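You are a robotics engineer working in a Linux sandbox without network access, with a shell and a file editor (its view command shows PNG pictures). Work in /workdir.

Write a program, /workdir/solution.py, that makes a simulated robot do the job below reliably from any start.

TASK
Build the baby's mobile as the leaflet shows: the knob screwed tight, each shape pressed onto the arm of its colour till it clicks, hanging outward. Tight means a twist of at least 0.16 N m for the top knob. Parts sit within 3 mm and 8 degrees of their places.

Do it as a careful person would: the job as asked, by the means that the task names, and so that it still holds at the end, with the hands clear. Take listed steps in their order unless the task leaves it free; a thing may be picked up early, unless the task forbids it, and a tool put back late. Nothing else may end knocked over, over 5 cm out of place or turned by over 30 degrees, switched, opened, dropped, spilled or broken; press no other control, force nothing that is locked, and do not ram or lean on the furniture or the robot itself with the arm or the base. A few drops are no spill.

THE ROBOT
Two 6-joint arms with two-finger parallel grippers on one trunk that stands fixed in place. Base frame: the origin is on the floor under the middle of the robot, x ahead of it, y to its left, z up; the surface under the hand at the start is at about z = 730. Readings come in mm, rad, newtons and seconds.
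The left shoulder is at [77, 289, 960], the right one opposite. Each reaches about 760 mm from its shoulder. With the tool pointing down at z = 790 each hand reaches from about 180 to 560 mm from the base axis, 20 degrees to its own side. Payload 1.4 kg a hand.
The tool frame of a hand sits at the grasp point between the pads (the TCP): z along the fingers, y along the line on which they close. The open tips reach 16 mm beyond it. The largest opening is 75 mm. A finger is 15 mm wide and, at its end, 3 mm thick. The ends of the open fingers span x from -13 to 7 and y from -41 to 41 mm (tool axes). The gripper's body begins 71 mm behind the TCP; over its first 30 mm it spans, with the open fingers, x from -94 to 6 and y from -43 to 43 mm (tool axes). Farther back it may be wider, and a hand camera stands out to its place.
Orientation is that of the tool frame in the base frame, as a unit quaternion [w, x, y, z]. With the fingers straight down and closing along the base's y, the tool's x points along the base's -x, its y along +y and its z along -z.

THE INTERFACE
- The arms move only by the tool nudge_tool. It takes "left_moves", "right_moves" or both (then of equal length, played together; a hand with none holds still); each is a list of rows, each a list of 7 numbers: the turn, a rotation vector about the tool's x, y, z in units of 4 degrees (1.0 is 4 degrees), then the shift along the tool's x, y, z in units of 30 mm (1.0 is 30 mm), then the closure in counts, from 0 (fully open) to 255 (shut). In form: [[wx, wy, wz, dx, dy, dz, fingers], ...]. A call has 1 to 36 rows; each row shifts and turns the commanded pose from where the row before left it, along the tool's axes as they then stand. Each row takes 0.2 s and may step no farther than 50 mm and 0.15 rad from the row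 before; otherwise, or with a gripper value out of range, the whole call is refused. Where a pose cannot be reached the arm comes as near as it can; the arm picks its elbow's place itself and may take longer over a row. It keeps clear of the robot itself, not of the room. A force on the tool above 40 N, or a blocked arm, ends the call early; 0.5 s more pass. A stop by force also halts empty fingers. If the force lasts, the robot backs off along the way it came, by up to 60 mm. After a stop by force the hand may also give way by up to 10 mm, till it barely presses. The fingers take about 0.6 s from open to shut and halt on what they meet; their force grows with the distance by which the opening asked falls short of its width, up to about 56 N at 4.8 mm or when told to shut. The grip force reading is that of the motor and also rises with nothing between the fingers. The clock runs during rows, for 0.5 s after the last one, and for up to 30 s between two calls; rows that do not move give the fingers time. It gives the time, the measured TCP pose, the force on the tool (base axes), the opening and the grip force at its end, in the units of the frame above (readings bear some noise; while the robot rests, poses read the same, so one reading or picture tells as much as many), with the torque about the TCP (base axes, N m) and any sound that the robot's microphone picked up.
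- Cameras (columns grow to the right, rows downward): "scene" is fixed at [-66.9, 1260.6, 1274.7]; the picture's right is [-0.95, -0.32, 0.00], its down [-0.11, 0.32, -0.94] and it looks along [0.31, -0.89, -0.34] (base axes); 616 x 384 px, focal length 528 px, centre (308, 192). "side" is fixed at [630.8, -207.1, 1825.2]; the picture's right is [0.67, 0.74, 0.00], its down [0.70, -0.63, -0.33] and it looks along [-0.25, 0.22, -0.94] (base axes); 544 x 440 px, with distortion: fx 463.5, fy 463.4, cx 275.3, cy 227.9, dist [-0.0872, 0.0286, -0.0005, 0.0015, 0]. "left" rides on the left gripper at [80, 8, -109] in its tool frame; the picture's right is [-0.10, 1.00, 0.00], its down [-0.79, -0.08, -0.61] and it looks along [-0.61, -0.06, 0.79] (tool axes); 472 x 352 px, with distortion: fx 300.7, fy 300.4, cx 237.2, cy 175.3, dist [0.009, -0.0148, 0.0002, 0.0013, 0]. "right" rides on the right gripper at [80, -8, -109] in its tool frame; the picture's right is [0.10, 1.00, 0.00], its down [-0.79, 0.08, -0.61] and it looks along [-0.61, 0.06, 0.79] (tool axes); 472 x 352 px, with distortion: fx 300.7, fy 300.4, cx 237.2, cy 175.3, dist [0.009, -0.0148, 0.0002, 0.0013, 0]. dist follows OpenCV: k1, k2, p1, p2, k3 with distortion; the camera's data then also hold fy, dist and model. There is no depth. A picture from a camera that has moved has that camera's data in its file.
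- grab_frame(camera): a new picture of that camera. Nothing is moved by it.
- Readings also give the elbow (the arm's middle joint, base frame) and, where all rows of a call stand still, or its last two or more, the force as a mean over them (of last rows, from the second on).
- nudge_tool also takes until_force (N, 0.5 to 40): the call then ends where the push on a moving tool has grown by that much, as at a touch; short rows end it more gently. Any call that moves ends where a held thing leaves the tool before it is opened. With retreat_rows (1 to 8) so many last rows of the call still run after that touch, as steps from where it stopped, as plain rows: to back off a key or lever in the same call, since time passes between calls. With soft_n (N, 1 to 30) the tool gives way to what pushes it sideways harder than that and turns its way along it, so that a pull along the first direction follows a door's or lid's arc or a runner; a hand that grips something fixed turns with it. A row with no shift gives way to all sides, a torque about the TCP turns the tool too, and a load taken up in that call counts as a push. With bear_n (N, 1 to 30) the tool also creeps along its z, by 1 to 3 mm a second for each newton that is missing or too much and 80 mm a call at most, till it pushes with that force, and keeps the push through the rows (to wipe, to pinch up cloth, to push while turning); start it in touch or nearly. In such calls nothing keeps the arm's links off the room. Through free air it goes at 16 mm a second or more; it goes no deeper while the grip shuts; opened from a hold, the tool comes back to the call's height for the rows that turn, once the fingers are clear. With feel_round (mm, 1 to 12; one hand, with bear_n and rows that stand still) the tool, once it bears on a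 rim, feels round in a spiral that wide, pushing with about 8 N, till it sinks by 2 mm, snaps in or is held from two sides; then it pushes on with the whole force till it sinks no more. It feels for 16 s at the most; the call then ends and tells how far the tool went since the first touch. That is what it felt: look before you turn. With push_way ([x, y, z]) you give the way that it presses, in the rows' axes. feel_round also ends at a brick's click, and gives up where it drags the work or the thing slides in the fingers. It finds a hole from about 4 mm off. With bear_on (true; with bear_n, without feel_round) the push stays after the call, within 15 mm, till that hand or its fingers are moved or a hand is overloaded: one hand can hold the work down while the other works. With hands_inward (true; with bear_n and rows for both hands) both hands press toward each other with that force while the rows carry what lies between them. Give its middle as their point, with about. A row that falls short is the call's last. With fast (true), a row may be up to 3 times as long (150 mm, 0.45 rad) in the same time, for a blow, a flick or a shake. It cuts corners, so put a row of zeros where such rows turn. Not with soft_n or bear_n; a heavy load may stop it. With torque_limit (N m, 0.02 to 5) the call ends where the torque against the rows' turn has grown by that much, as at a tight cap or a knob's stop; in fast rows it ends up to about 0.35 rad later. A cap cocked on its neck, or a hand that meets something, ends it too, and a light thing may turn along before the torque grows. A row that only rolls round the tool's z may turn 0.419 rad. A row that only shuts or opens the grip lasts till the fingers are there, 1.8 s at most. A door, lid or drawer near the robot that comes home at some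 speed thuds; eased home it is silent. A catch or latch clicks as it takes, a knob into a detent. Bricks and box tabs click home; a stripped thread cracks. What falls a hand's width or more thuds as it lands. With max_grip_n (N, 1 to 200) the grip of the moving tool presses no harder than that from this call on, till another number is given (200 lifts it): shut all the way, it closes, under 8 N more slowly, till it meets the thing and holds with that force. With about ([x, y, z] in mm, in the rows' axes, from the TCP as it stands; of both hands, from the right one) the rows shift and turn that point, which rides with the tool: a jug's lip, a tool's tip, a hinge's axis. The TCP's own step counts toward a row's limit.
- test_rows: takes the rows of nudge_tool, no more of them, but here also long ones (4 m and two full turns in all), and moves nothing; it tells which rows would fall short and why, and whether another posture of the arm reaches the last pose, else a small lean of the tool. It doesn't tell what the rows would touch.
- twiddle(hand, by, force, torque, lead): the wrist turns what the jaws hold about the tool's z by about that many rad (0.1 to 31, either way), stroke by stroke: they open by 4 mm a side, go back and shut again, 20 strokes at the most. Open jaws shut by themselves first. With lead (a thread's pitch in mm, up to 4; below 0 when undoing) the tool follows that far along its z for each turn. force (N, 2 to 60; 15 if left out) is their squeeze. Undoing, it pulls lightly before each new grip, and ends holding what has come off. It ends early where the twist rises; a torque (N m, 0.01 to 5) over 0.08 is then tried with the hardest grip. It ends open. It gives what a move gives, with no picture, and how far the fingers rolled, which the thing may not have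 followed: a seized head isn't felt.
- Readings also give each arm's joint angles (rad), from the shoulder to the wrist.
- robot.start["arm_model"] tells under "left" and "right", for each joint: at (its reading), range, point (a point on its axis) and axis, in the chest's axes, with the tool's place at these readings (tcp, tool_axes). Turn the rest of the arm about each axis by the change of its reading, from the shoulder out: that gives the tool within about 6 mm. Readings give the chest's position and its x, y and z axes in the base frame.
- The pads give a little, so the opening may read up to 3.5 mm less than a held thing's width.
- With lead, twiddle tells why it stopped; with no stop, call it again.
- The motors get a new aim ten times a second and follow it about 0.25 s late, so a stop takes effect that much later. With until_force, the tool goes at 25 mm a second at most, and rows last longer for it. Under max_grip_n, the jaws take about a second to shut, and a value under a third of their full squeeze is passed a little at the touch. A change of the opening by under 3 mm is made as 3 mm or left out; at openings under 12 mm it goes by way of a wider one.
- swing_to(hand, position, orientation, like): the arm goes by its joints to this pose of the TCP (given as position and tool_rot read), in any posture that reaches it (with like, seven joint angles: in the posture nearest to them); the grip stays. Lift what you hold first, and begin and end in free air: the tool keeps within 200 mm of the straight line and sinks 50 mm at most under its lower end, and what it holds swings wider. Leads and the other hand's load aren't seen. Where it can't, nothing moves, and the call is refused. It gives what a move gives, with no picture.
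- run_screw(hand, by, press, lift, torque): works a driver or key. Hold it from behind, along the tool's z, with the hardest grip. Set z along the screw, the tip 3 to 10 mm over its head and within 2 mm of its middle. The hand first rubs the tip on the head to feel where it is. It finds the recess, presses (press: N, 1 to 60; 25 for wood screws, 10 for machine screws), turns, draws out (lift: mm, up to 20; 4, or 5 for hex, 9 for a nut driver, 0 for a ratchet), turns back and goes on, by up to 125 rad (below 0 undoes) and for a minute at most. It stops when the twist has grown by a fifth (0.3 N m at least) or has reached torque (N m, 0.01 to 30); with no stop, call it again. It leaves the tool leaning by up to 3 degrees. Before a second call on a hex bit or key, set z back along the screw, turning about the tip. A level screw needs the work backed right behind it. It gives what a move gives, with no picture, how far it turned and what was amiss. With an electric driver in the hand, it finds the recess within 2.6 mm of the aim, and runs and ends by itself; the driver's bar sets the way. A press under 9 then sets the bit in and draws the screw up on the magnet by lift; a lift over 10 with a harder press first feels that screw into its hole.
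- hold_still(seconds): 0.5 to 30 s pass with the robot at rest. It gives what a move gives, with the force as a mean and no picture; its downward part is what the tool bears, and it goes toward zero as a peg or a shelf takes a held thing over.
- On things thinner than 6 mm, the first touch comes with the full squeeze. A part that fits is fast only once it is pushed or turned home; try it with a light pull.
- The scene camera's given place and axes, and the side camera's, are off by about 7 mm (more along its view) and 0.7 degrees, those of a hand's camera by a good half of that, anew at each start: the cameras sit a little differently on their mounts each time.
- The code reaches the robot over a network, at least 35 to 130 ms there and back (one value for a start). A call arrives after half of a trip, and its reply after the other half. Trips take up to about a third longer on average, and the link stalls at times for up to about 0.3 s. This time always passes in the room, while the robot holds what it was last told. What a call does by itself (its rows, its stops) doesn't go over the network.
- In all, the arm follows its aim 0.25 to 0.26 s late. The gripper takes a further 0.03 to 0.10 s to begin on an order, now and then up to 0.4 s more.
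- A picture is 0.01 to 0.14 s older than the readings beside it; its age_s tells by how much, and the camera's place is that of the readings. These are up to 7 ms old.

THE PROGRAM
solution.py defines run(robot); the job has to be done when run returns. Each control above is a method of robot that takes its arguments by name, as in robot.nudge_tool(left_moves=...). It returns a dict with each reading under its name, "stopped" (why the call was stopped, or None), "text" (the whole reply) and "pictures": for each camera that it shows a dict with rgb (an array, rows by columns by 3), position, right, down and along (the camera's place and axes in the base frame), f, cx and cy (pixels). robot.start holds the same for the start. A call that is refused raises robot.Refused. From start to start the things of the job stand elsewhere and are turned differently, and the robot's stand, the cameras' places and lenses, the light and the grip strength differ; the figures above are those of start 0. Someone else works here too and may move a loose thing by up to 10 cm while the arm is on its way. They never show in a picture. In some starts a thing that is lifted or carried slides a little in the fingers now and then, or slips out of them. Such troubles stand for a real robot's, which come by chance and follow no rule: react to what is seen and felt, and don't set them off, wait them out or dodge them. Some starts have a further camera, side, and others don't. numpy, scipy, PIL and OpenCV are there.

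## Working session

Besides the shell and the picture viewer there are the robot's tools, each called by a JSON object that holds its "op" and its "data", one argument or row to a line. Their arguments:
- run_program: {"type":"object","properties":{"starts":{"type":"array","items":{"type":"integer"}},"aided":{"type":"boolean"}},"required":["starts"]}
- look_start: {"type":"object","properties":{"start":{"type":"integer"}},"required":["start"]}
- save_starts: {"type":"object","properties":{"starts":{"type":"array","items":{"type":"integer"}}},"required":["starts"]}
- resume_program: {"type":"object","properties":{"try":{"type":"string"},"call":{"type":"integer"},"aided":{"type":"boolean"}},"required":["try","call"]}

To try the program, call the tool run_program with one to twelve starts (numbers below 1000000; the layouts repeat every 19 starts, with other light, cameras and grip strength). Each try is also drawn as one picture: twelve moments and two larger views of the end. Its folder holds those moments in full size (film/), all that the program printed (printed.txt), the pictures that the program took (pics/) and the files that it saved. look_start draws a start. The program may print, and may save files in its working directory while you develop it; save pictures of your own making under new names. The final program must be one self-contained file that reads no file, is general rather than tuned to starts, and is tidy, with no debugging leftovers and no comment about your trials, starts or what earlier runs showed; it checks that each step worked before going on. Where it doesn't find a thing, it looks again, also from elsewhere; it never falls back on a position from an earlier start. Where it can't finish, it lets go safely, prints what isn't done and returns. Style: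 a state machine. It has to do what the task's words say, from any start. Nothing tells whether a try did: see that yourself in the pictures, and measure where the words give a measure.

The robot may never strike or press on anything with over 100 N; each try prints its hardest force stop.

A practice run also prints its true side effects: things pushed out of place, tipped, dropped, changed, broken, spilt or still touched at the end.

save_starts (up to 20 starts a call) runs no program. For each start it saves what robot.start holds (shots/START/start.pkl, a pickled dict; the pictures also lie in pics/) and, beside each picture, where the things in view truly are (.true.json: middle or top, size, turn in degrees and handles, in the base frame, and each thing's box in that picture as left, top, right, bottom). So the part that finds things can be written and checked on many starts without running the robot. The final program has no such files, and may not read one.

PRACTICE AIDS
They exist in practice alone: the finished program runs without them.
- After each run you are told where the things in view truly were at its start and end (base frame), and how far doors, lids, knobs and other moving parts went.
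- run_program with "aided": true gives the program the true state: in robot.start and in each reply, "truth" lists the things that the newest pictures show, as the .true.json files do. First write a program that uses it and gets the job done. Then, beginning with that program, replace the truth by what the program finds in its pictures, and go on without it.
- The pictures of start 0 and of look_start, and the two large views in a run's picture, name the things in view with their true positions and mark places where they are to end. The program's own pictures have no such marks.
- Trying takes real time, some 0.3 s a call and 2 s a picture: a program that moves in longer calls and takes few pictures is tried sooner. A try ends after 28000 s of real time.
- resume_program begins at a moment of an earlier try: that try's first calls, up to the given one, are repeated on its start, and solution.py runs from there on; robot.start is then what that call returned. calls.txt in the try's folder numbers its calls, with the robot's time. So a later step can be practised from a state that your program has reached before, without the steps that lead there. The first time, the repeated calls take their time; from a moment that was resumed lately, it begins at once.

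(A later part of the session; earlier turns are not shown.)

View /workdir/runs/033_start2/film.png

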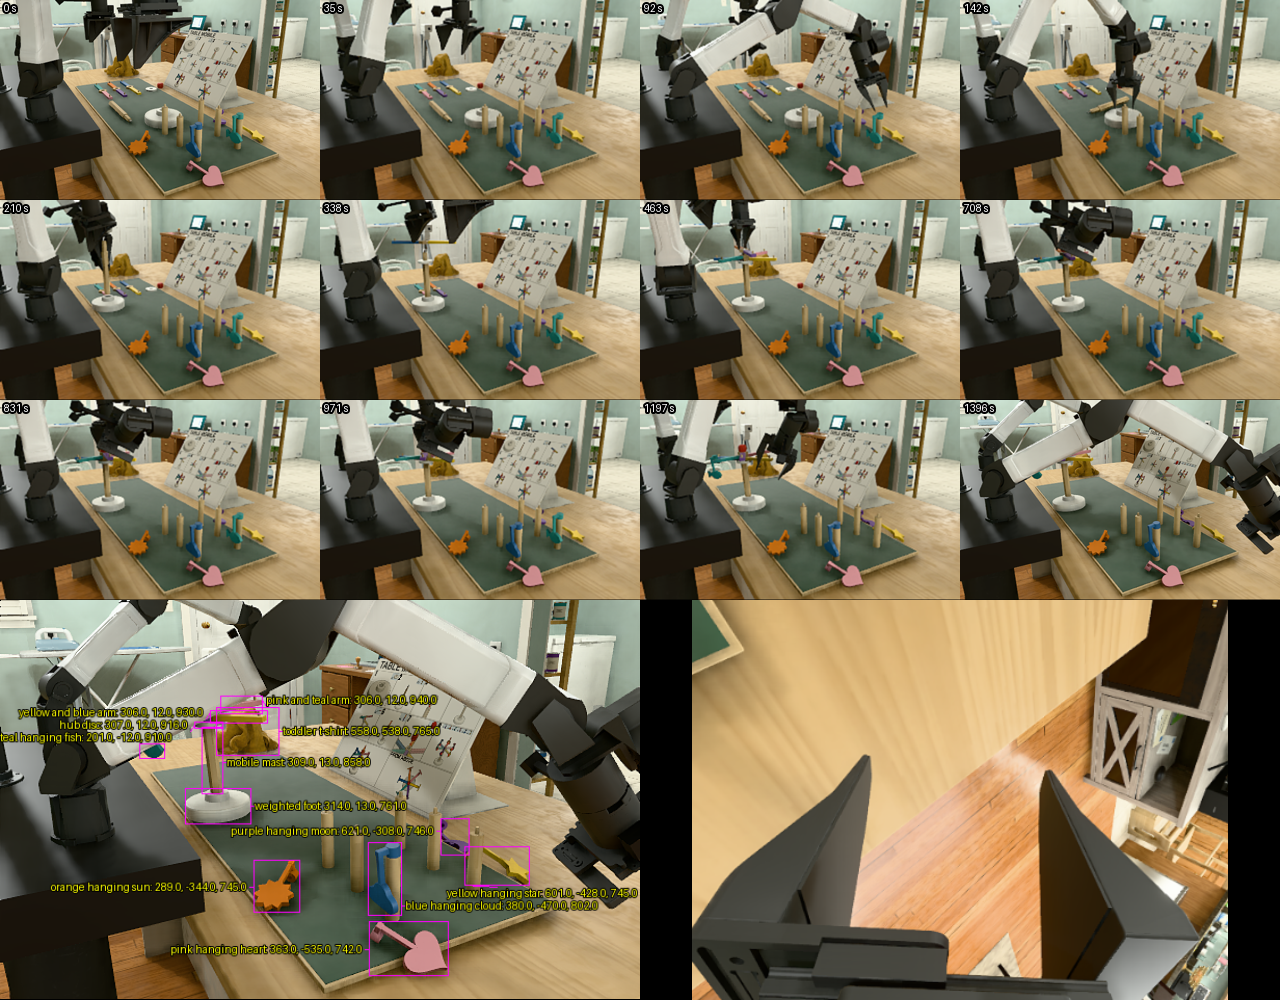

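```bash
cd /workdir; sed -i "s/if not l.startswith(('left','right','clock','chest','truth'))/if not l.startswith(('left','right','clock','chest','truth','stops so far'))/" dev/wrap.py; grep -v "stops so far: ., the hardest at 4. N$" runs/033_start2/log.txt | sed -n '/716 1113s/,$p' | cut -c1-220 | head -60; grep -n "look#66[0-9]\|look#67[0-9]\|look#68[0-9]" runs/033_start2/log.txt | cut -c1-250; cat dev/show.py
```

```text
[716 1113s] press 6 [ 5.88  1.68  2.42  0.16 -1.67  0.27] [-5.36  0.89 15.29]
[717 1115s] press 8 [ 6.19  1.04  1.41  0.09 -1.43  0.3 ] [-6.32 -3.07 18.16]
[718 1116s] press 10 [ 6.52  1.11  0.3  -0.02 -1.42  0.33] [-8.15 -2.03 22.94]
[719 1117s] press 12 [ 6.07  0.96 -1.89  0.09 -1.43  0.3 ] [-8.66 -1.85 23.73]
[720 1119s] press 14 [-1.69 -0.7  -6.9  -0.02  0.32 -0.08] [-7.04 -1.73 19.38]
[721 1121s] press 17 [ -0.78  -0.23 -11.49   0.29  -0.08  -0.05] [-8.74 -1.85 23.13]
[722 1122s] press 20 [  0.63   1.24 -15.92   0.18  -0.29   0.11] [-9.35 -1.82 28.78]
[723 1124s]    nudge_tool stops so far: 2, the hardest at 42 N | stopped in row 6 (right hand): the force on the tool passed its limit at 42 N (the readings are from after the stop); the commanded pose is now the measure
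[723 1124s] click_on (fish): the right hand was stopped: stopped in row 6 (right hand): the force on the tool passed its limit at 42 N (the readings are from after the stop); the commanded pose is now the measured one
[723 1124s] == RECOVER fish real 1765 cpu 151
[726 1126s] look#726 right 1.0s orange:0.83/13 knob:0.74/26 yellow:0.79/15 foot:0.79/7 leaflet:1.00/26 | MISS fish s0.10 f0.63 c0.37 x1 L536 sh0.86
[729 1132s] look#729 right 0.8s board:0.98/13 foot:0.80/10 yellow:0.92/11 pink:0.63/0 leaflet:0.95/9 knob:0.95/1 orange:0.93/6
[729 1132s] == CHOOSE fish real 1789 cpu 153
[729 1132s] == LOCATE fish real 1789 cpu 153
[733 1145s] look#733 right 0.4s foot:1.00/1
[734 1147s]    nudge_tool stops so far: 2, the hardest at 42 N | right hand out of reach, approached as far as the arm can: row 3 (row 3: the arm would meet the robot's body; short by 7.0 mm and 0.07 rad)
[734 1147s] locate (fish): the right hand was stopped: row 3 (row 3: the arm would meet the robot's body; short by 7.0 mm and 0.07 rad)
[734 1147s] == RECOVER fish real 1801 cpu 154
[737 1148s] look#737 right 0.3s foot:1.00/1
[737 1148s] == CHOOSE fish real 1803 cpu 154
[737 1148s] == LOCATE fish real 1803 cpu 154
[739 1150s] look#739 right 0.5s foot:0.70/1
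[740 1152s]    nudge_tool stops so far: 2, the hardest at 42 N | right hand out of reach, approached as far as the arm can: row 3 (row 3: the arm would meet the robot's body; short by 10.0 mm and 0.122 rad)
[740 1152s] locate (fish): the right hand was stopped: row 3 (row 3: the arm would meet the robot's body; short by 10.0 mm and 0.122 rad)
[740 1152s] == RECOVER fish real 1807 cpu 155
[743 1154s] look#743 right 0.3s foot:1.00/4
[743 1154s] == CHOOSE fish real 1809 cpu 156
[743 1154s] == LOCATE fish real 1809 cpu 156
[745 1156s] look#745 right 0.8s foot:0.67/1
[747 1160s] look#747 right 0.6s  | MISS pink/teal arm s0.41 f0.54 c0.76 x27 L321 sh0.25
[751 1177s] look#751 left 0.1s board:1.00/1 foot:0.82/19
[753 1179s] look#753 left 0.1s board:1.00/5 foot:0.91/11
[756 1188s] look#756 right 0.6s disc:0.94/20 yellow:0.92/4 orange:0.76/5 mast:0.90/11 foot:0.84/10
[759 1197s] look#759 right 0.7s foot:0.82/4 mast:0.84/8 yellow:0.93/7 pink:0.69/2 orange:0.81/11
[761 1202s] look#761 right 0.2s board:0.89/5 mast:0.97/29 foot:0.82/18
[763 1204s] look#763 right 0.1s foot:0.81/11
[766 1215s] look#766 left 0.3s board:1.00/15 foot:0.90/8 mast:1.00/13
[769 1227s] look#769 right 0.1s foot:0.74/30
[771 1229s] look#771 right 0.1s board:1.00/6 foot:1.00/23
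[773 1232s] look#773 right 0.1s foot:0.88/7 orange:0.75/10
[775 1237s] look#775 left 0.1s board:1.00/3
[778 1246s] look#778 left 0.1s board:1.00/19 foot:0.91/11
[781 1256s] look#781 right 0.1s board:1.00/11 sun:0.92/1
[783 1260s] look#783 left 0.1s board:0.88/23 foot:0.95/8
[785 1263s] look#785 right 0.1s board:0.99/3 sun:0.93/3
[787 1266s] look#787 left 0.0s 
[789 1270s] look#789 left 0.1s board:1.00/12 leaflet:0.82/10
[791 1272s] look#791 right 0.5s board:0.94/17 cloud:0.94/2 heart:0.97/2
[793 1276s] look#793 left 0.1s board:1.00/17
[795 1280s] look#795 right 0.2s board:1.00/2 moon:0.92/12 | FOUND moon
[797 1282s] look#797 right 0.0s 
[799 1284s] look#799 right 0.0s leaflet:0.92/28
[801 1289s] look#801 left 0.0s board:1.00/21
[803 1296s] look#803 left 0.1s leaflet:0.89/4
[805 1298s] look#805 left 0.0s leaflet:1.00/0
[807 1306s] look#807 right 0.1s board:0.88/3 moon:0.90/1
[809 1312s] look#809 right 0.1s sun:0.96/5 cloud:0.93/16 heart:1.00/2
[811 1314s] look#811 left 0.1s board:1.00/6
[813 1318s] look#813 left 0.0s 
[815 1323s] look#815 left 0.0s leaflet:1.00/10
414:[664 1050s] look#664 right 0.6s board:0.98/9 fish:0.88/1 foot:0.94/2 yellow:0.93/4 pink:0.77/2 orange:0.96/6 knob:0.93/0
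415:[665 1050s] look#665 left 0.7s board:0.87/16 foot:0.96/6 mast:1.00/5 disc:0.97/1 yellow:0.87/6 pink:0.97/0 orange:0.96/0 knob:0.78/1 fish:0.86/1 sun:0.88/2 cloud:0.87/0
431:[678 1068s] look#678 right 1.0s fish:0.86/0 orange:0.81/9 pink:0.61/28 yellow:0.76/27 mast:0.81/3 foot:0.91/14
433:[680 1072s] look#680 right 0.7s board:0.98/2 fish:0.90/0 foot:0.96/4 yellow:0.92/8 pink:0.80/7 orange:0.89/3 knob:1.00/0 leaflet:0.74/9
438:[683 1078s] look#683 right 0.6s fish:0.82/0 orange:0.91/2 knob:0.98/1 pink:0.66/2 yellow:0.86/2 disc:0.89/0 foot:1.00/1
442:[685 1082s] look#685 left 0.6s board:0.81/10 knob:0.83/15 orange:0.96/1 pink:0.93/16 yellow:0.89/2 disc:0.94/0 fish:0.86/1 mast:0.96/1 foot:0.88/4 sun:0.81/0
# show.py RUN cols scale "n1,n2" [crop] [raw|lab] : pictures with the outlines after study
P=pics_of(sys.argv[1]);cols=int(sys.argv[2]);sc=float(sys.argv[3]);ns=list(P) if sys.argv[4]=='all' else [int(x) for x in sys.argv[4].split(',')]
crop=eval(sys.argv[5]) if len(sys.argv)>5 else None;mode=sys.argv[6] if len(sys.argv)>6 else ''
ims=[]
for n in ns:
    s=sight_of(P[min(k for k in P if k>=n)])
    if 'board' in s.world and mode!='raw' and mode!='pre': s.study()
    c=crop
    if isinstance(crop,tuple) and isinstance(crop[0],str):
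        u=s.picture.pixels(carried(s.world.relative(s.camera,crop[0]),np.array(crop[2] if len(crop)>2 else MODELS[crop[0]].middle,float)));u=np.clip(u,crop[1],np.array([472,282])-crop[1]).round();c=(*(u-crop[1]),*(u+crop[1]))
    im=overlay(s,sc,crop=c,dots=mode!='raw');cv2.putText(im,f'{n} {s.side}',(4,14),0,.5,(255,255,255),1);ims.append(im)
    if mode=='lab': ims.append(cv2.resize(PAL[s.picture.labels[:282]],None,fx=sc,fy=sc,interpolation=0))
    if mode=='both': ims.append(overlay(s,sc,crop=c,dots=False))
mont(ims,'v/a.png',cols)
```

```bash
cd /workdir; cat > /tmp/c.py <<'E'
import pickle,sys,glob
C=pickle.load(open(glob.glob('runs/'+sys.argv[1]+'*')[0]+'/calls.pkl','rb'))
for n,name,kw,o in C:
    if o.get('heard'): print(n,name,o['heard'])
print([k for k in C[-1][3]])
E
python3 /tmp/c.py 033_start2; python3 /tmp/c.py 033_start1; tail -5 runs/033_start2/printed.txt; ls runs/033_start2; dev/r.sh dev/show.py 033_start2 3 2 "664,665,678,711,712,726" "('pink/teal arm',100,(-105,0,15))" raw
```

```text
['stopped', 'text', 'taken', 'truth']
['stopped', 'text', 'clock', 'left_position', 'left_tool_rot', 'left_force', 'left_mean force', 'left_wrist_torque', 'left_opening', 'left_finger_force', 'left_joint angles', 'left_elbow', 'right_position', 'right_tool_rot', 'right_force', 'right_mean force', 'right_wrist_torque', 'right_opening', 'right_finger_force', 'right_joint angles', 'right_elbow', "right joints allow a turn about the tool's z of", 'chest position', 'chest axes', 'stops so far', 'truth']
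[723 1124s] click_on (fish): the right hand was stopped: stopped in row 6 (right hand): the force on the tool passed its limit at 42 N (the readings are from after the stop); the commanded pose is now the measured one
[734 1147s] locate (fish): the right hand was stopped: row 3 (row 3: the arm would meet the robot's body; short by 7.0 mm and 0.07 rad)
[740 1152s] locate (fish): the right hand was stopped: row 3 (row 3: the arm would meet the robot's body; short by 10.0 mm and 0.122 rad)
[850 1396s] locate (fish): not found
calls 850 clock 1396 real 2002 cpu 180
calls.pkl
calls.txt
cks.pkl
film
film.png
log.txt
pics
pics.pkl
printed.txt
solution.py
```

View /workdir/v/a.png

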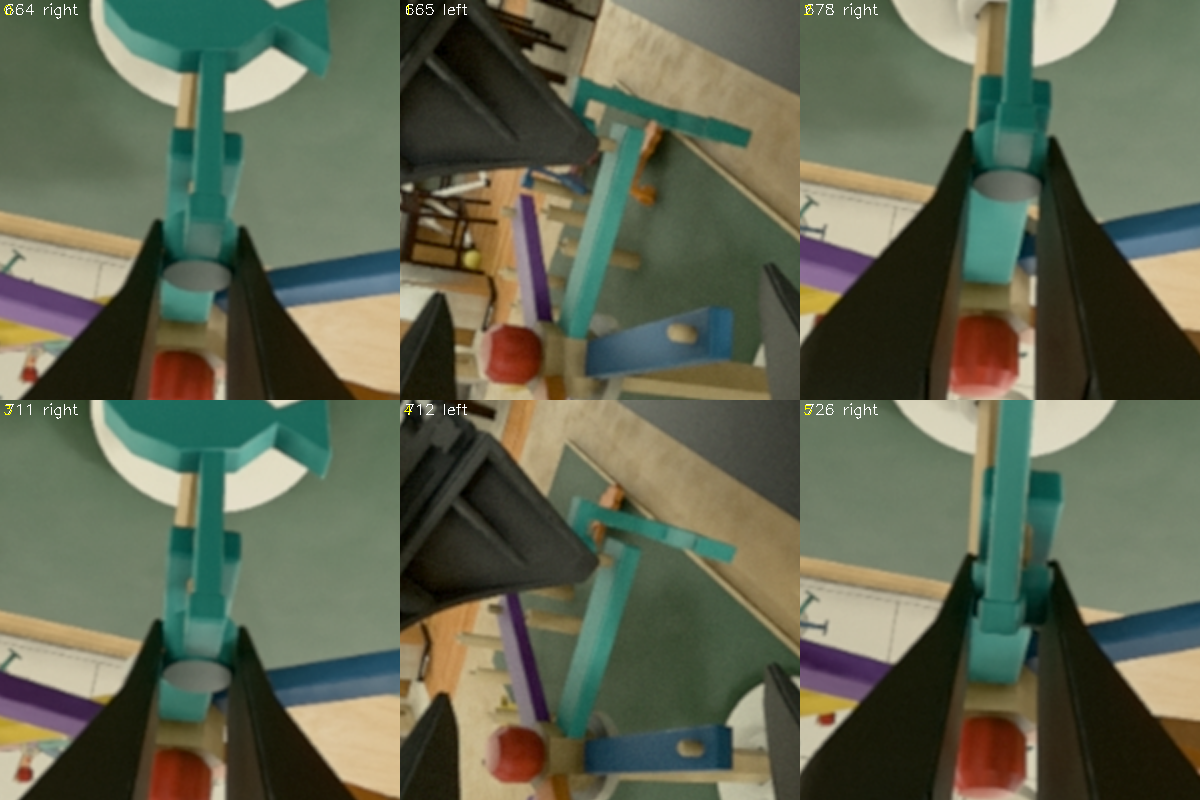

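```bash
cd /workdir; for r in runs/0[12]*; do python3 /tmp/c.py $(basename $r) 2>/dev/null | grep -v "^\[" | sed "s|^|$(basename $r) |"; done
```

```text
029_start0 511 nudge_tool snap
```

```bash
cd /workdir; cat > dev/servo.py <<'E'
import glob
def moves(run):
    d=glob.glob('runs/'+run+'*')[0];C=pickle.load(open(d+'/calls.pkl','rb'));ck=pickle.load(open(d+'/cks.pkl','rb'))
    cmd={};last={};out=[]
    def rp(o,s):
        w,x,y,z=o[s+'_tool_rot'];return frame(o[s+'_position'],Rotation.from_quat([x,y,z,w]).as_matrix())
    state=''
    for n,name,kw,o in C:
        if name=='nudge_tool':
            s='left' if 'left_moves' in kw else 'right'
            if s in cmd and not o['stopped']:
                c0=cmd[s].copy()
                for r in kw[s+'_moves']: cmd[s]=cmd[s]@untwist(np.array([*(30*np.array(r[3:6])),*(4*DEGREE*np.array(r[:3]))]))
                out.append(dict(n=n,side=s,state=state,c0=arm_joints(s,c0),c1=arm_joints(s,cmd[s]),q0=arm_joints(s,last[s]),q1=arm_joints(s,rp(o,s)),rows=len(kw[s+'_moves']),f=o.get(s+'_mean force',o[s+'_force'])))
            else: cmd.pop(s,None)
        if 'left_position' in o:
            for s in SIDES: last[s]=rp(o,s)
        if n in ck:
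            j=loads(ck[n]);state=j.state and j.state.name
            for s in SIDES:
                if not j.hands[s].astray: cmd[s]=j.hands[s].command.copy()
    return out
E
cat > /tmp/s1.py <<'E'
exec(open('dev/servo.py').read())
M=[m for r in sys.argv[1:] for m in moves(r)]
M=[m for m in M if m['state'] in ('PICK','SLIDE_ON','START_THREAD','CLICK_ON') and np.abs(m['c1']-m['c0']).max()>1e-4]
pickle.dump(M,open('/tmp/M.pkl','wb'));print(len(M))
im=np.full((2*330,3*420,3),255,np.uint8)
for j in range(6):
    ox,oy=(j%3)*420+210,(j//3)*330+165
    for g in range(-30,31,10): cv2.line(im,(ox-200,oy-g*5),(ox+200,oy-g*5),(220,220,220));cv2.line(im,(ox+g*6,oy-160),(ox+g*6,oy+160),(220,220,220))
    for m in M:
        dq=(m['q1']-m['q0'])[j]*1000;e=(m['c1']-m['q1'])[j]*1000
        if abs(m['f'][2])<5: cv2.circle(im,(int(ox+np.clip(dq,-33,33)*6),int(oy-np.clip(e,-32,32)*5)),2,(255,0,0) if m['side']=='left' else (0,0,255),-1)
    cv2.putText(im,f'j{j+1} e vs dq',(ox-200,oy-150),0,.5,(0,0,0))
cv2.imwrite('v/a.png',im)
E
dev/r.sh /tmp/s1.py 033_start0 033_start1 033_start2 033_start4
```

```text
707
```

View /workdir/v/a.png

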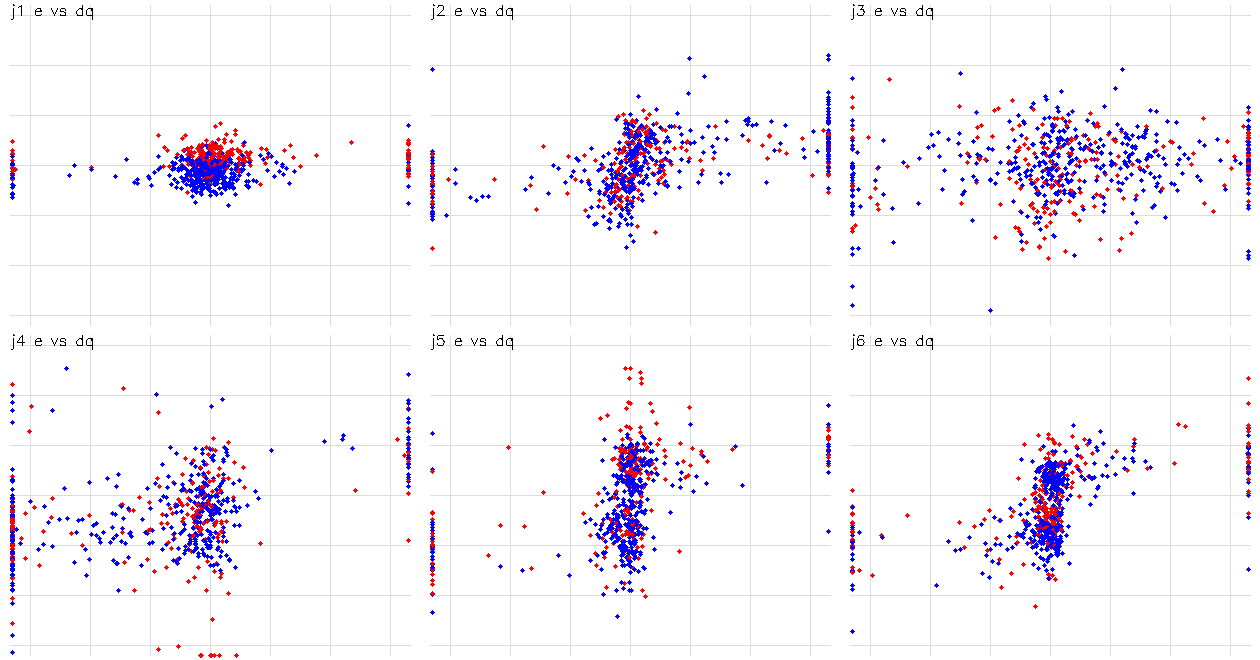

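```bash
cd /workdir; cat > /tmp/s2.py <<'E'
exec(open('dev/servo.py').read())
np.set_printoptions(precision=1,suppress=True,floatmode='fixed',sign=' ')
f=lambda v:' '.join('%6.1f'%x for x in 1000*v)
for m in moves(sys.argv[1]):
    if int(sys.argv[2])<=m['n']<=int(sys.argv[3]): print(m['n'],m['side'][0],m['rows'],'dc',f(m['c1']-m['c0'])[:27],'| dq',f(m['q1']-m['q0']),'| e',f(m['c1']-m['q1']))
E
dev/r.sh /tmp/s2.py 033_start1 299 346;  dev/r.sh /tmp/s2.py 033_start2 686 714
```

```text
299 r 18 dc  657.3 -231.6  442.3 -694.6 | dq  656.9 -226.7  438.1 -679.8 -841.2  628.7 | e    1.5   -2.3    2.4  -12.3   -9.8   12.7
301 l 5 dc    3.1   16.3   31.0  -42.3 | dq    6.4   13.8   28.4  -20.7   -1.2    6.8 | e   -4.2    3.8    0.9  -10.9  -13.2   -2.0
302 l 2 dc   -1.7    6.0   -7.1   -0.0 | dq    0.1    8.7   -5.5   -0.5   -0.2   -1.4 | e   -6.0    1.1   -0.6  -10.5  -13.0   -0.5
303 l 2 dc   -0.9  -15.8   28.3  -23.9 | dq   -2.9   -4.5   16.8  -15.3   -4.1   -8.6 | e   -4.0  -10.3   10.8  -19.1  -11.6  -13.7
304 l 2 dc    2.6    7.3   -4.3    0.0 | dq    2.4   -0.6    2.4   -6.0   -0.9   -0.4 | e   -3.8   -2.4    4.2  -13.0  -10.7  -13.3
305 l 2 dc   -2.8   -7.3    4.2   -0.0 | dq   -2.7   -3.5    5.0   -3.4   -2.1   -0.4 | e   -3.9   -6.2    3.4   -9.7   -8.5  -12.9
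308 l 2 dc   -3.0    0.4   -0.3   -0.0 | dq   -2.4    0.6   -1.5    1.2   -0.1   -4.4 | e   -4.4   -6.4    4.5  -10.9   -8.5   -8.4
311 l 5 dc    0.3    4.7   17.9    4.5 | dq    0.3   -2.3   13.8  -11.2    0.6    2.3 | e   -4.4    0.6    8.6    4.8   -3.4    3.1
312 l 3 dc    0.1    0.4    8.0   -8.3 | dq    0.3   -5.3   12.7  -23.4    4.1    0.5 | e   -4.7    6.3    3.9   19.8   -7.5    2.7
313 l 3 dc   -0.0    0.2    1.9   -2.1 | dq    0.7    2.4   -2.6    2.0    2.3    2.6 | e   -5.5    4.2    8.5   15.7   -9.8   -0.0
314 l 3 dc   -1.2   -1.8  -28.0   17.5 | dq   -2.7    3.1  -14.2   22.0   -4.1   -3.7 | e   -4.0   -0.7   -5.3   11.2   -9.3   -6.1
315 l 2 dc    2.2  -10.8    0.0    0.0 | dq    0.2   -6.7   -3.3    2.7   -4.4   -0.3 | e   -2.0   -4.9   -2.0    8.5   -4.9   -5.9
316 l 2 dc   -2.9    7.9    3.3    0.0 | dq   -0.1    1.1    2.9    0.6    1.4    0.6 | e   -4.7    2.0   -1.6    7.8   -6.3   -6.4
317 l 2 dc   -0.7    1.7   -5.3    0.0 | dq   -1.0    5.1  -10.2    4.8   -0.4   -0.9 | e   -4.5   -1.4    3.3    3.0   -5.9   -5.5
318 l 2 dc    0.0    0.4    5.1    0.0 | dq   -0.3   -2.3   12.2   -0.9    0.4    1.4 | e   -4.1    1.3   -3.7    3.9   -6.3   -6.9
321 l 2 dc    2.1   -0.4   -6.7    0.0 | dq    1.1    1.0  -11.9    0.6   -2.0   -2.5 | e   -3.1   -0.1    1.5    3.3   -4.3   -4.4
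322 l 2 dc   -2.4   -0.7    8.6   -0.0 | dq   -2.2   -1.5   12.8    1.5    1.8    1.9 | e   -3.4    0.6   -2.7    1.8   -6.1   -6.3
323 l 2 dc    3.0    1.3   -9.3    0.0 | dq    1.9    5.8  -18.5    4.2    0.3    0.1 | e   -2.3   -3.9    6.6   -2.4   -6.4   -6.4
324 l 2 dc   -0.0   -6.6    9.0   -0.0 | dq   -0.4   -3.0    7.3   -3.0   -1.9   -1.8 | e   -2.0   -7.5    8.3    0.6   -4.5   -4.6
327 l 2 dc    0.9   -0.5    2.5   -0.0 | dq    2.8   -2.4    6.8    0.9    2.2    1.3 | e   -3.8   -5.5    4.0   -0.3   -6.7   -6.0
328 l 2 dc   -2.1    7.7   -6.8   -0.0 | dq   -3.9    0.1    2.4   -3.2   -0.7    0.2 | e   -2.0    2.1   -5.2    2.9   -6.0   -6.2
329 l 2 dc    3.9   -0.1   -3.5    0.0 | dq    6.1    6.2  -15.0    3.9    1.4    0.5 | e   -4.2   -4.2    6.4   -1.0   -7.3   -6.7
330 l 2 dc   -3.8   -8.4    9.2   -0.0 | dq   -2.9  -11.8   15.0   -2.2   -2.0   -0.2 | e   -5.0   -0.8    0.7    1.2   -5.3   -6.5
333 l 2 dc    2.6   10.9   -7.1   -0.0 | dq    0.6   12.0   -9.6    2.2    1.3   -0.7 | e   -3.1   -1.8    3.1   -1.0   -6.6   -5.8
334 l 2 dc    1.2   -9.3    5.0   -0.0 | dq    2.4   -2.5    0.6   -0.8   -2.2    0.2 | e   -4.3   -8.6    7.5   -0.3   -4.5   -6.0
335 l 2 dc   -3.4   -2.1    2.2    0.0 | dq   -2.2   -6.8    6.6   -1.8    3.9    0.6 | e   -5.4   -3.9    3.1    1.5   -8.4   -6.6
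336 l 2 dc    3.2    8.5   -4.8   -0.0 | dq    2.2    1.4   -0.3   -0.7   -2.7   -1.2 | e   -4.5    3.2   -1.5    2.3   -5.7   -5.4
339 l 2 dc   -2.2    3.5   -2.4    0.0 | dq   -2.1   -0.1    1.4   -1.9   -0.9   -2.0 | e   -4.6    6.9   -5.2    4.2   -4.8   -3.4
340 l 2 dc    2.3    2.5   -2.2   -0.0 | dq    2.6    3.3   -1.7    1.8    0.9    0.9 | e   -4.9    6.1   -5.7    2.3   -5.6   -4.3
341 l 2 dc   -2.5    0.8   -2.2    0.0 | dq   -3.3    2.8   -2.0    1.9   -0.9   -0.3 | e   -4.1    4.1   -5.8    0.5   -4.7   -4.0
342 l 2 dc    2.8   -0.6   -2.0    0.0 | dq    2.5    2.6   -8.3   -1.0   -0.7    1.2 | e   -3.7    0.9    0.5    1.5   -4.0   -5.2
345 l 5 dc   -3.0   -1.7   23.4   -7.6 | dq   -2.2    1.0   17.7    2.2    1.3    5.7 | e   -4.6   -1.7    6.2   -8.3   -5.2    3.0
346 l 4 dc    0.1    0.7   15.3  -16.0 | dq    0.2   -1.0   10.9  -16.6    1.8    2.7 | e   -4.6    0.0   10.6   -7.6   -6.9    0.4
686 r 4 dc   -2.3   33.2   -0.2    0.0 | dq   -2.9   35.0    1.2   -3.8   -1.7    0.2 | e    1.7    3.0   -3.8   -3.9    9.3   -5.0
687 r 3 dc    3.3  -37.3   39.6  -39.9 | dq    4.8  -34.0   37.3  -37.3    5.9    0.7 | e    0.1   -0.3   -1.4   -6.4    7.8   -5.7
688 r 2 dc   -3.3    9.3    0.3    0.0 | dq   -5.4    2.0    1.8   -2.4   -1.5   -0.8 | e    2.2    7.0   -2.9   -4.0    9.2   -4.9
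689 r 2 dc    3.7    0.3    0.5    0.0 | dq    3.7    3.5    0.9   -2.1    1.0   -2.1 | e    2.1    3.8   -3.3   -1.9    8.2   -2.9
690 r 2 dc   -2.0  -11.6   19.1  -19.8 | dq   -0.9   -2.4    9.8   -7.3    0.1    1.1 | e    1.0   -5.3    6.0  -14.4    7.9   -3.3
691 r 2 dc    1.7    9.5   -3.6    0.0 | dq    2.1    1.8   -1.1   -3.1    1.0   -0.5 | e    0.6    2.3    3.5  -11.3    7.0   -2.8
692 r 2 dc   -2.5    0.2    5.5    0.0 | dq   -2.7   -0.9    7.9   -3.1   -0.1    0.2 | e    0.8    3.4    1.1   -8.2    7.1   -3.0
693 r 2 dc    2.7   -6.9   -4.5   -0.0 | dq    4.8   -2.1   -3.6   -1.4    3.1    0.9 | e   -1.4   -1.4    0.2   -6.8    4.0   -3.8
694 r 2 dc   -2.9   -0.3    5.7    0.0 | dq   -7.1   -1.4    3.6   -1.1   -1.6   -0.5 | e    2.8   -0.2    2.3   -5.8    5.6   -3.3
697 r 2 dc    3.5   -1.5    1.4    0.0 | dq    3.5    0.4    0.8   -0.4    0.3   -0.5 | e    2.8   -2.1    2.9   -5.4    5.4   -2.8
700 r 2 dc    2.0   -1.7    1.4   -0.0 | dq    0.4    1.4   -1.2    1.9    1.1    0.7 | e    4.4   -5.2    5.5   -7.2    4.3   -3.5
701 r 2 dc    2.1   -1.7    1.0    0.0 | dq    1.4   -2.4    1.2   -2.3   -1.9   -1.2 | e    5.2   -4.5    5.3   -4.9    6.2   -2.3
704 r 2 dc    3.7   -0.3   -3.3    0.0 | dq    2.7   -4.3    3.8    0.9    0.1   -1.3 | e    6.2   -0.4   -1.8   -5.7    6.1   -1.0
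705 r 2 dc    1.4    9.9   -4.7   -0.0 | dq    2.4    0.9    0.7   -3.8    1.7    1.5 | e    5.1    8.5   -7.2   -1.9    4.4   -2.5
706 r 2 dc   -0.0    0.7   -1.9    0.0 | dq    1.1    0.4   -0.4    0.1   -0.0   -0.9 | e    4.0    8.8   -8.7   -2.0    4.4   -1.6
707 r 2 dc   -2.4    0.6   -1.7    0.0 | dq   -1.2    0.4   -0.9    0.3   -0.0    0.8 | e    2.8    8.9   -9.5   -2.3    4.4   -2.4
710 r 2 dc   -2.0    0.0   -0.2    0.0 | dq   -1.1   -1.1    0.1   -2.0    0.7    0.2 | e    1.9   10.1   -9.9   -0.3    3.7   -2.6
713 r 5 dc   -1.1   -2.0   24.3   -5.7 | dq   -1.3    4.8   14.9   -2.0   -7.7   -0.2 | e    2.1    3.2   -0.5   -3.9   -3.7    7.3
714 r 4 dc   -0.1    0.9   15.0  -15.9 | dq    1.4   -2.8   13.9   -7.8   -5.0    0.6 | e    0.6    6.9    0.7  -12.1    1.4    6.7
```

```bash
cd /workdir; cat > /tmp/s3.py <<'E'
import glob
d=glob.glob('runs/'+sys.argv[1]+'*')[0];C=pickle.load(open(d+'/calls.pkl','rb'))
P=pics_of(sys.argv[1])
f=lambda v:' '.join('%6.1f'%x for x in 1000*np.array(v))
def rp(o,s):
    w,x,y,z=o[s+'_tool_rot'];return frame(o[s+'_position'],Rotation.from_quat([x,y,z,w]).as_matrix())
last=None
for n,name,kw,o in C:
    if int(sys.argv[2])<=n<=int(sys.argv[3]):
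        s=sys.argv[4]
        if name=='grab_frame':
            sh=P[n][3]
            if kw['camera']==s: print(n,'pic',np.array(sh['position'])-carried(rp(last,s),camera_mount(s)[:3,3]),{k:v for k,v in sh.items() if k in('age_s',)})
        else:
            print(n,o['clock'],'moved' if s+'_moves' in kw else '     ',o[s+'_position'],o[s+'_tool_rot'],f(arm_joints(s,rp(o,s))),'|',f(o[s+'_joint angles']))
    if 'clock' in o: last=o
E
dev/r.sh /tmp/s3.py 033_start1 296 336 left
```

```text
296 487.1       [568.2, 13.7, 794.9] [0.259, 0.17, 0.95, -0.036]  533.0 1102.7  924.9  595.2 1680.1  149.8 |  534.0 1103.0    0.0  923.0  597.0 1681.0  152.0
297 494.1 moved [298.9, 50.9, 1004.1] [0.274, 0.119, 0.954, -0.033]  896.4   -5.9 1774.5  911.6 1898.7  570.5 |  895.0   -7.0    0.0 1777.0  911.0 1897.0  569.0
298 pic [ 0.16  0.71 -0.19] {'age_s': 0.023}
299 499.3       [298.8, 51.0, 1004.3] [0.274, 0.119, 0.954, -0.033]  896.4   -6.4 1774.2  912.4 1898.7  570.6 |  895.0   -7.0    0.0 1775.0  911.0 1897.0  569.0
301 501.6 moved [296.3, 49.9, 992.1] [0.266, 0.121, 0.956, -0.028]  902.9    7.4 1802.6  891.7 1897.5  577.4 |  902.0    9.0    0.0 1801.0  894.0 1897.0  576.0
302 502.7 moved [297.3, 48.6, 991.1] [0.265, 0.122, 0.956, -0.027]  903.0   16.1 1797.0  891.2 1897.3  576.0 |  902.0   16.0    0.0 1796.0  892.0 1897.0  576.0
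303 503.7 moved [297.3, 49.6, 988.1] [0.265, 0.125, 0.956, -0.028]  900.1   11.6 1813.8  875.9 1893.2  567.3 |  899.0   10.0    0.0 1815.0  874.0 1892.0  567.0
304 504.7 moved [297.1, 48.3, 987.9] [0.266, 0.126, 0.955, -0.03]  902.5   11.1 1816.2  869.9 1892.2  566.9 |  902.0   12.0    0.0 1815.0  871.0 1892.0  567.0
305 505.7 moved [297.2, 49.1, 987.6] [0.266, 0.125, 0.955, -0.031]  899.8    7.6 1821.2  866.5 1890.1  566.5 |  901.0    9.0    0.0 1820.0  867.0 1890.0  565.0
306 pic [ 0.58  0.3  -0.22] {'age_s': 0.038}
308 508.2 moved [297.9, 49.8, 987.8] [0.266, 0.126, 0.955, -0.03]  897.4    8.1 1819.8  867.7 1890.0  562.1 |  897.0    9.0    0.0 1820.0  867.0 1888.0  562.0
309 pic [ 0.55  0.36 -0.18] {'age_s': 0.039}
311 511.5 moved [297.4, 50.3, 984.9] [0.266, 0.125, 0.955, -0.03]  897.7    5.8 1833.6  856.6 1890.6  564.3 |  897.0    3.0    0.0 1836.0  853.0 1890.0  562.0
312 512.8 moved [299.2, 48.9, 984.3] [0.273, 0.123, 0.954, -0.034]  898.0    0.5 1846.3  833.2 1894.7  564.8 |  897.0    2.0    0.0 1845.0  836.0 1894.0  564.0
313 514.0 moved [299.4, 48.7, 984.3] [0.273, 0.122, 0.954, -0.033]  898.8    2.8 1843.7  835.2 1897.0  567.4 |  897.0    2.0    0.0 1845.0  833.0 1894.0  564.0
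314 515.3 moved [298.6, 50.3, 986.2] [0.268, 0.124, 0.955, -0.03]  896.1    5.9 1829.5  857.2 1892.9  563.7 |  895.0    5.0    0.0 1829.0  857.0 1892.0  564.0
315 516.4 moved [298.0, 49.8, 989.1] [0.269, 0.124, 0.954, -0.034]  896.3   -0.7 1826.2  859.9 1888.5  563.4 |  897.0    0.0    0.0 1826.0  860.0 1888.0  562.0
316 517.4 moved [297.7, 50.6, 987.8] [0.268, 0.124, 0.955, -0.032]  896.2    0.3 1829.2  860.6 1890.0  564.0 |  895.0    0.0    0.0 1829.0  860.0 1888.0  564.0
317 518.4 moved [298.8, 49.7, 989.1] [0.268, 0.124, 0.955, -0.032]  895.2    5.5 1818.9  865.4 1889.5  563.1 |  895.0    5.0    0.0 1820.0  864.0 1888.0  564.0
318 519.4 moved [297.2, 51.9, 986.0] [0.265, 0.124, 0.956, -0.029]  894.9    3.1 1831.1  864.5 1889.9  564.5 |  895.0    3.0    0.0 1831.0  864.0 1888.0  564.0
319 pic [ 0.5   0.26 -0.2 ] {'age_s': 0.043}
321 521.8 moved [298.4, 49.4, 989.4] [0.268, 0.125, 0.955, -0.033]  896.0    4.2 1819.2  865.1 1887.9  562.0 |  897.0    5.0    0.0 1817.0  867.0 1888.0  564.0
322 522.8 moved [297.0, 52.7, 985.7] [0.264, 0.124, 0.956, -0.028]  893.8    2.7 1832.0  866.6 1889.7  563.9 |  894.0    3.0    0.0 1831.0  867.0 1888.0  564.0
323 523.8 moved [298.8, 49.5, 989.5] [0.267, 0.124, 0.955, -0.031]  895.7    8.5 1813.4  870.8 1890.0  564.0 |  895.0    7.0    0.0 1817.0  867.0 1888.0  564.0
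324 524.9 moved [298.0, 50.3, 988.3] [0.266, 0.125, 0.955, -0.031]  895.3    5.5 1820.7  867.8 1888.1  562.2 |  895.0    5.0    0.0 1820.0  867.0 1888.0  564.0
325 pic [ 0.48  0.1  -0.32] {'age_s': 0.042}
327 527.2 moved [296.4, 51.3, 986.9] [0.265, 0.126, 0.956, -0.029]  898.1    3.1 1827.5  868.7 1890.3  563.5 |  897.0    2.0    0.0 1829.0  867.0 1888.0  564.0
328 528.3 moved [297.4, 52.0, 986.3] [0.265, 0.124, 0.956, -0.029]  894.1    3.2 1829.8  865.5 1889.6  563.8 |  894.0    3.0    0.0 1827.0  867.0 1888.0  564.0
329 529.3 moved [297.8, 48.5, 988.9] [0.267, 0.126, 0.955, -0.031]  900.2    9.4 1814.8  869.4 1891.0  564.3 |  899.0    9.0    0.0 1817.0  867.0 1888.0  564.0
330 530.3 moved [296.2, 51.6, 988.0] [0.266, 0.125, 0.955, -0.031]  897.3   -2.4 1829.8  867.2 1889.0  564.1 |  897.0   -2.0    0.0 1829.0  867.0 1890.0  564.0
331 pic [ 0.38  0.2  -0.52] {'age_s': 0.022}
333 532.8 moved [297.5, 50.0, 987.1] [0.265, 0.126, 0.956, -0.029]  897.9    9.5 1820.2  869.4 1890.3  563.4 |  897.0    9.0    0.0 1822.0  867.0 1888.0  564.0
334 533.8 moved [296.6, 49.2, 987.7] [0.265, 0.127, 0.955, -0.031]  900.4    7.0 1820.8  868.7 1888.1  563.6 |  901.0    5.0    0.0 1822.0  867.0 1890.0  564.0
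335 534.8 moved [296.8, 51.2, 988.0] [0.267, 0.125, 0.955, -0.03]  898.1    0.2 1827.5  866.9 1892.1  564.2 |  897.0    0.0    0.0 1827.0  867.0 1890.0  562.0
336 535.8 moved [296.1, 50.2, 987.6] [0.266, 0.127, 0.955, -0.031]  900.3    1.7 1827.2  866.1 1889.3  563.0 |  901.0    2.0    0.0 1827.0  867.0 1890.0  564.0
```

```bash
cd /workdir; cat > dev/x2.py <<'E'
EXP_AT=lambda j:True
def experiment(job):
    R=[]
    for side,q0 in (('left',np.array([.897,.005,1.82,.867,1.888,.564])),('right',np.array([.75,-.05,2.0,.95,1.7,.3]))):
        h=job.hands[side];h.other.travel(PARKED,polite=True);h.travel(q0,polite=True)
        c=arm_joints(side,h.command)
        def go(tag,offs,rest=0):
            nonlocal c
            h.play([tool_pose(side,c+np.array(o)/1000) for o in offs],rest=rest);c=c+np.array(offs[-1])/1000
            R.append((side,tag,c.copy(),h.joints.copy(),job.cell.read_pose(side),job.cell.reply[side+'_joint angles']))
        E=np.eye(6)
        for name,d in (('j3',E[2]),('j2',E[1]),('j1',E[0])):
            for rows in (1,4):
                for sg in (1,-1):
                    for k in range(12 if name!='j1' else 6): go(f'stair {name} {rows}',[d*sg*2*(i+1)/rows for i in range(rows)])
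        for name,d in (('j3',E[2]),('j2',E[1])):
            for rows in (1,4,10):
                for a in (6,-6,6,-6,12,-12,12,-12,24,-24,24,-24): go(f'step {name} {rows}',[d*a*(i+1)/rows for i in range(rows)])
        for amp in (6,12):
            for k in range(14):
                d=RANDOM.normal(0,5,6)*(1,1,1,0,0,0);w=amp*np.array([0.3,1,1,0,0,0])
                go(f'dither {amp}',[d+w*(1-i/8)*(-1)**i for i in range(9)])
    pickle.dump(R,open('servo.pkl','wb'))
E
./mk.py dev/x2.py
```

```text
(no output)
```

{"op": "run_program", "data": {
  "starts": [1,2]
}}

```text
start 1: the program ran to its end; ended at 654 s after 444 calls; force stops 0; side effects: none; picture: runs/034_start1/film.png
truly, at the start (base frame, mm): weighted foot middle [438.0, 8.0, 760.0], turned -85.0 degrees; mobile mast middle [317.0, 2.0, 749.0], turned 95.0 degrees; hub disc middle [568.0, 239.0, 743.0], turned -95.0 degrees; yellow and blue arm middle [470.0, 290.0, 748.0], turned -91.0 degrees; pink and teal arm middle [340.0, 292.0, 748.0], turned -91.0 degrees; orange and purple arm middle [405.0, 291.0, 748.0], turned 89.0 degrees; top knob middle [573.0, 16.0, 751.0], turned 159.0 degrees; yellow hanging star middle [577.0, -229.0, 741.0], turned -11.0 degrees; blue hanging cloud middle [373.0, -383.0, 799.0], turned -1.0 degrees; pink hanging heart middle [286.0, -241.0, 744.0], turned -174.0 degrees; teal hanging fish middle [503.0, -385.0, 800.0], turned -1.0 degrees; orange hanging sun middle [338.0, -460.0, 740.0], turned 141.0 degrees; purple hanging moon middle [445.0, -276.0, 755.0], turned -27.0 degrees; green project board middle [417.0, 1.0, 782.0], turned -91.0 degrees
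truly, at the end (base frame, mm): weighted foot middle [438.0, 8.0, 760.0], turned -85.0 degrees; mobile mast middle [317.0, 2.0, 749.0], turned 95.0 degrees; hub disc middle [568.0, 239.0, 743.0], turned -95.0 degrees; yellow and blue arm middle [470.0, 290.0, 748.0], turned -91.0 degrees; pink and teal arm middle [340.0, 292.0, 748.0], turned -91.0 degrees; orange and purple arm middle [405.0, 291.0, 748.0], turned 89.0 degrees; top knob middle [573.0, 16.0, 751.0], turned 159.0 degrees; yellow hanging star middle [577.0, -229.0, 741.0], turned -11.0 degrees; blue hanging cloud middle [373.0, -383.0, 799.0], turned -1.0 degrees; pink hanging heart middle [286.0, -241.0, 744.0], turned -174.0 degrees; teal hanging fish middle [503.0, -385.0, 800.0], turned -1.0 degrees; orange hanging sun middle [338.0, -460.0, 740.0], turned 141.0 degrees; purple hanging moon middle [445.0, -276.0, 755.0], turned -27.0 degrees; green project board middle [417.0, 1.0, 782.0], turned -91.0 degrees
calls 444 clock 654 real 375 cpu 2

start 2: the program ran to its end; ended at 625 s after 444 calls; force stops 0; side effects: none; picture: runs/034_start2/film.png
truly, at the start (base frame, mm): weighted foot middle [429.0, -216.0, 760.0], turned 179.0 degrees; mobile mast middle [325.0, -85.0, 749.0], turned 91.0 degrees; hub disc middle [550.0, 130.0, 743.0], turned -90.0 degrees; yellow and blue arm middle [475.0, 205.0, 748.0], turned -90.0 degrees; pink and teal arm middle [345.0, 205.0, 748.0], turned -90.0 degrees; orange and purple arm middle [410.0, 205.0, 748.0], turned 90.0 degrees; top knob middle [618.0, 170.0, 742.0], turned 69.0 degrees; yellow hanging star middle [601.0, -426.0, 741.0], turned -56.0 degrees; blue hanging cloud middle [385.0, -470.0, 799.0], turned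 0.0 degrees; pink hanging heart middle [366.0, -535.0, 740.0], turned -108.0 degrees; teal hanging fish middle [515.0, -471.0, 800.0], turned 0.0 degrees; orange hanging sun middle [292.0, -345.0, 745.0], turned -119.0 degrees; purple hanging moon middle [605.0, -299.0, 753.0], turned 0.0 degrees; green project board middle [425.0, -85.0, 782.0], turned -90.0 degrees
truly, at the end (base frame, mm): weighted foot middle [429.0, -216.0, 760.0], turned 179.0 degrees; mobile mast middle [325.0, -85.0, 749.0], turned 91.0 degrees; hub disc middle [550.0, 130.0, 743.0], turned -90.0 degrees; yellow and blue arm middle [475.0, 205.0, 748.0], turned -90.0 degrees; pink and teal arm middle [345.0, 205.0, 748.0], turned -90.0 degrees; orange and purple arm middle [410.0, 205.0, 748.0], turned 90.0 degrees; top knob middle [618.0, 170.0, 742.0], turned 69.0 degrees; yellow hanging star middle [601.0, -426.0, 741.0], turned -56.0 degrees; blue hanging cloud middle [385.0, -470.0, 799.0], turned 0.0 degrees; pink hanging heart middle [366.0, -535.0, 740.0], turned -108.0 degrees; teal hanging fish middle [515.0, -471.0, 800.0], turned 0.0 degrees; orange hanging sun middle [292.0, -345.0, 745.0], turned -119.0 degrees; purple hanging moon middle [605.0, -299.0, 753.0], turned 0.0 degrees; green project board middle [425.0, -85.0, 782.0], turned -90.0 degrees; toddler t-shirt middle [558.0, 538.0, 765.0], its own corners (two of the hem, then the upper outer ends) [[465.0, 514.0, 734.0], [558.0, 508.0, 731.0], [634.0, 473.0, 733.0], [526.0, 633.0, 731.0]], the middle of its top edge [649.0, 579.0, 739.0], 22% lying open
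calls 444 clock 625 real 368 cpu 2
```

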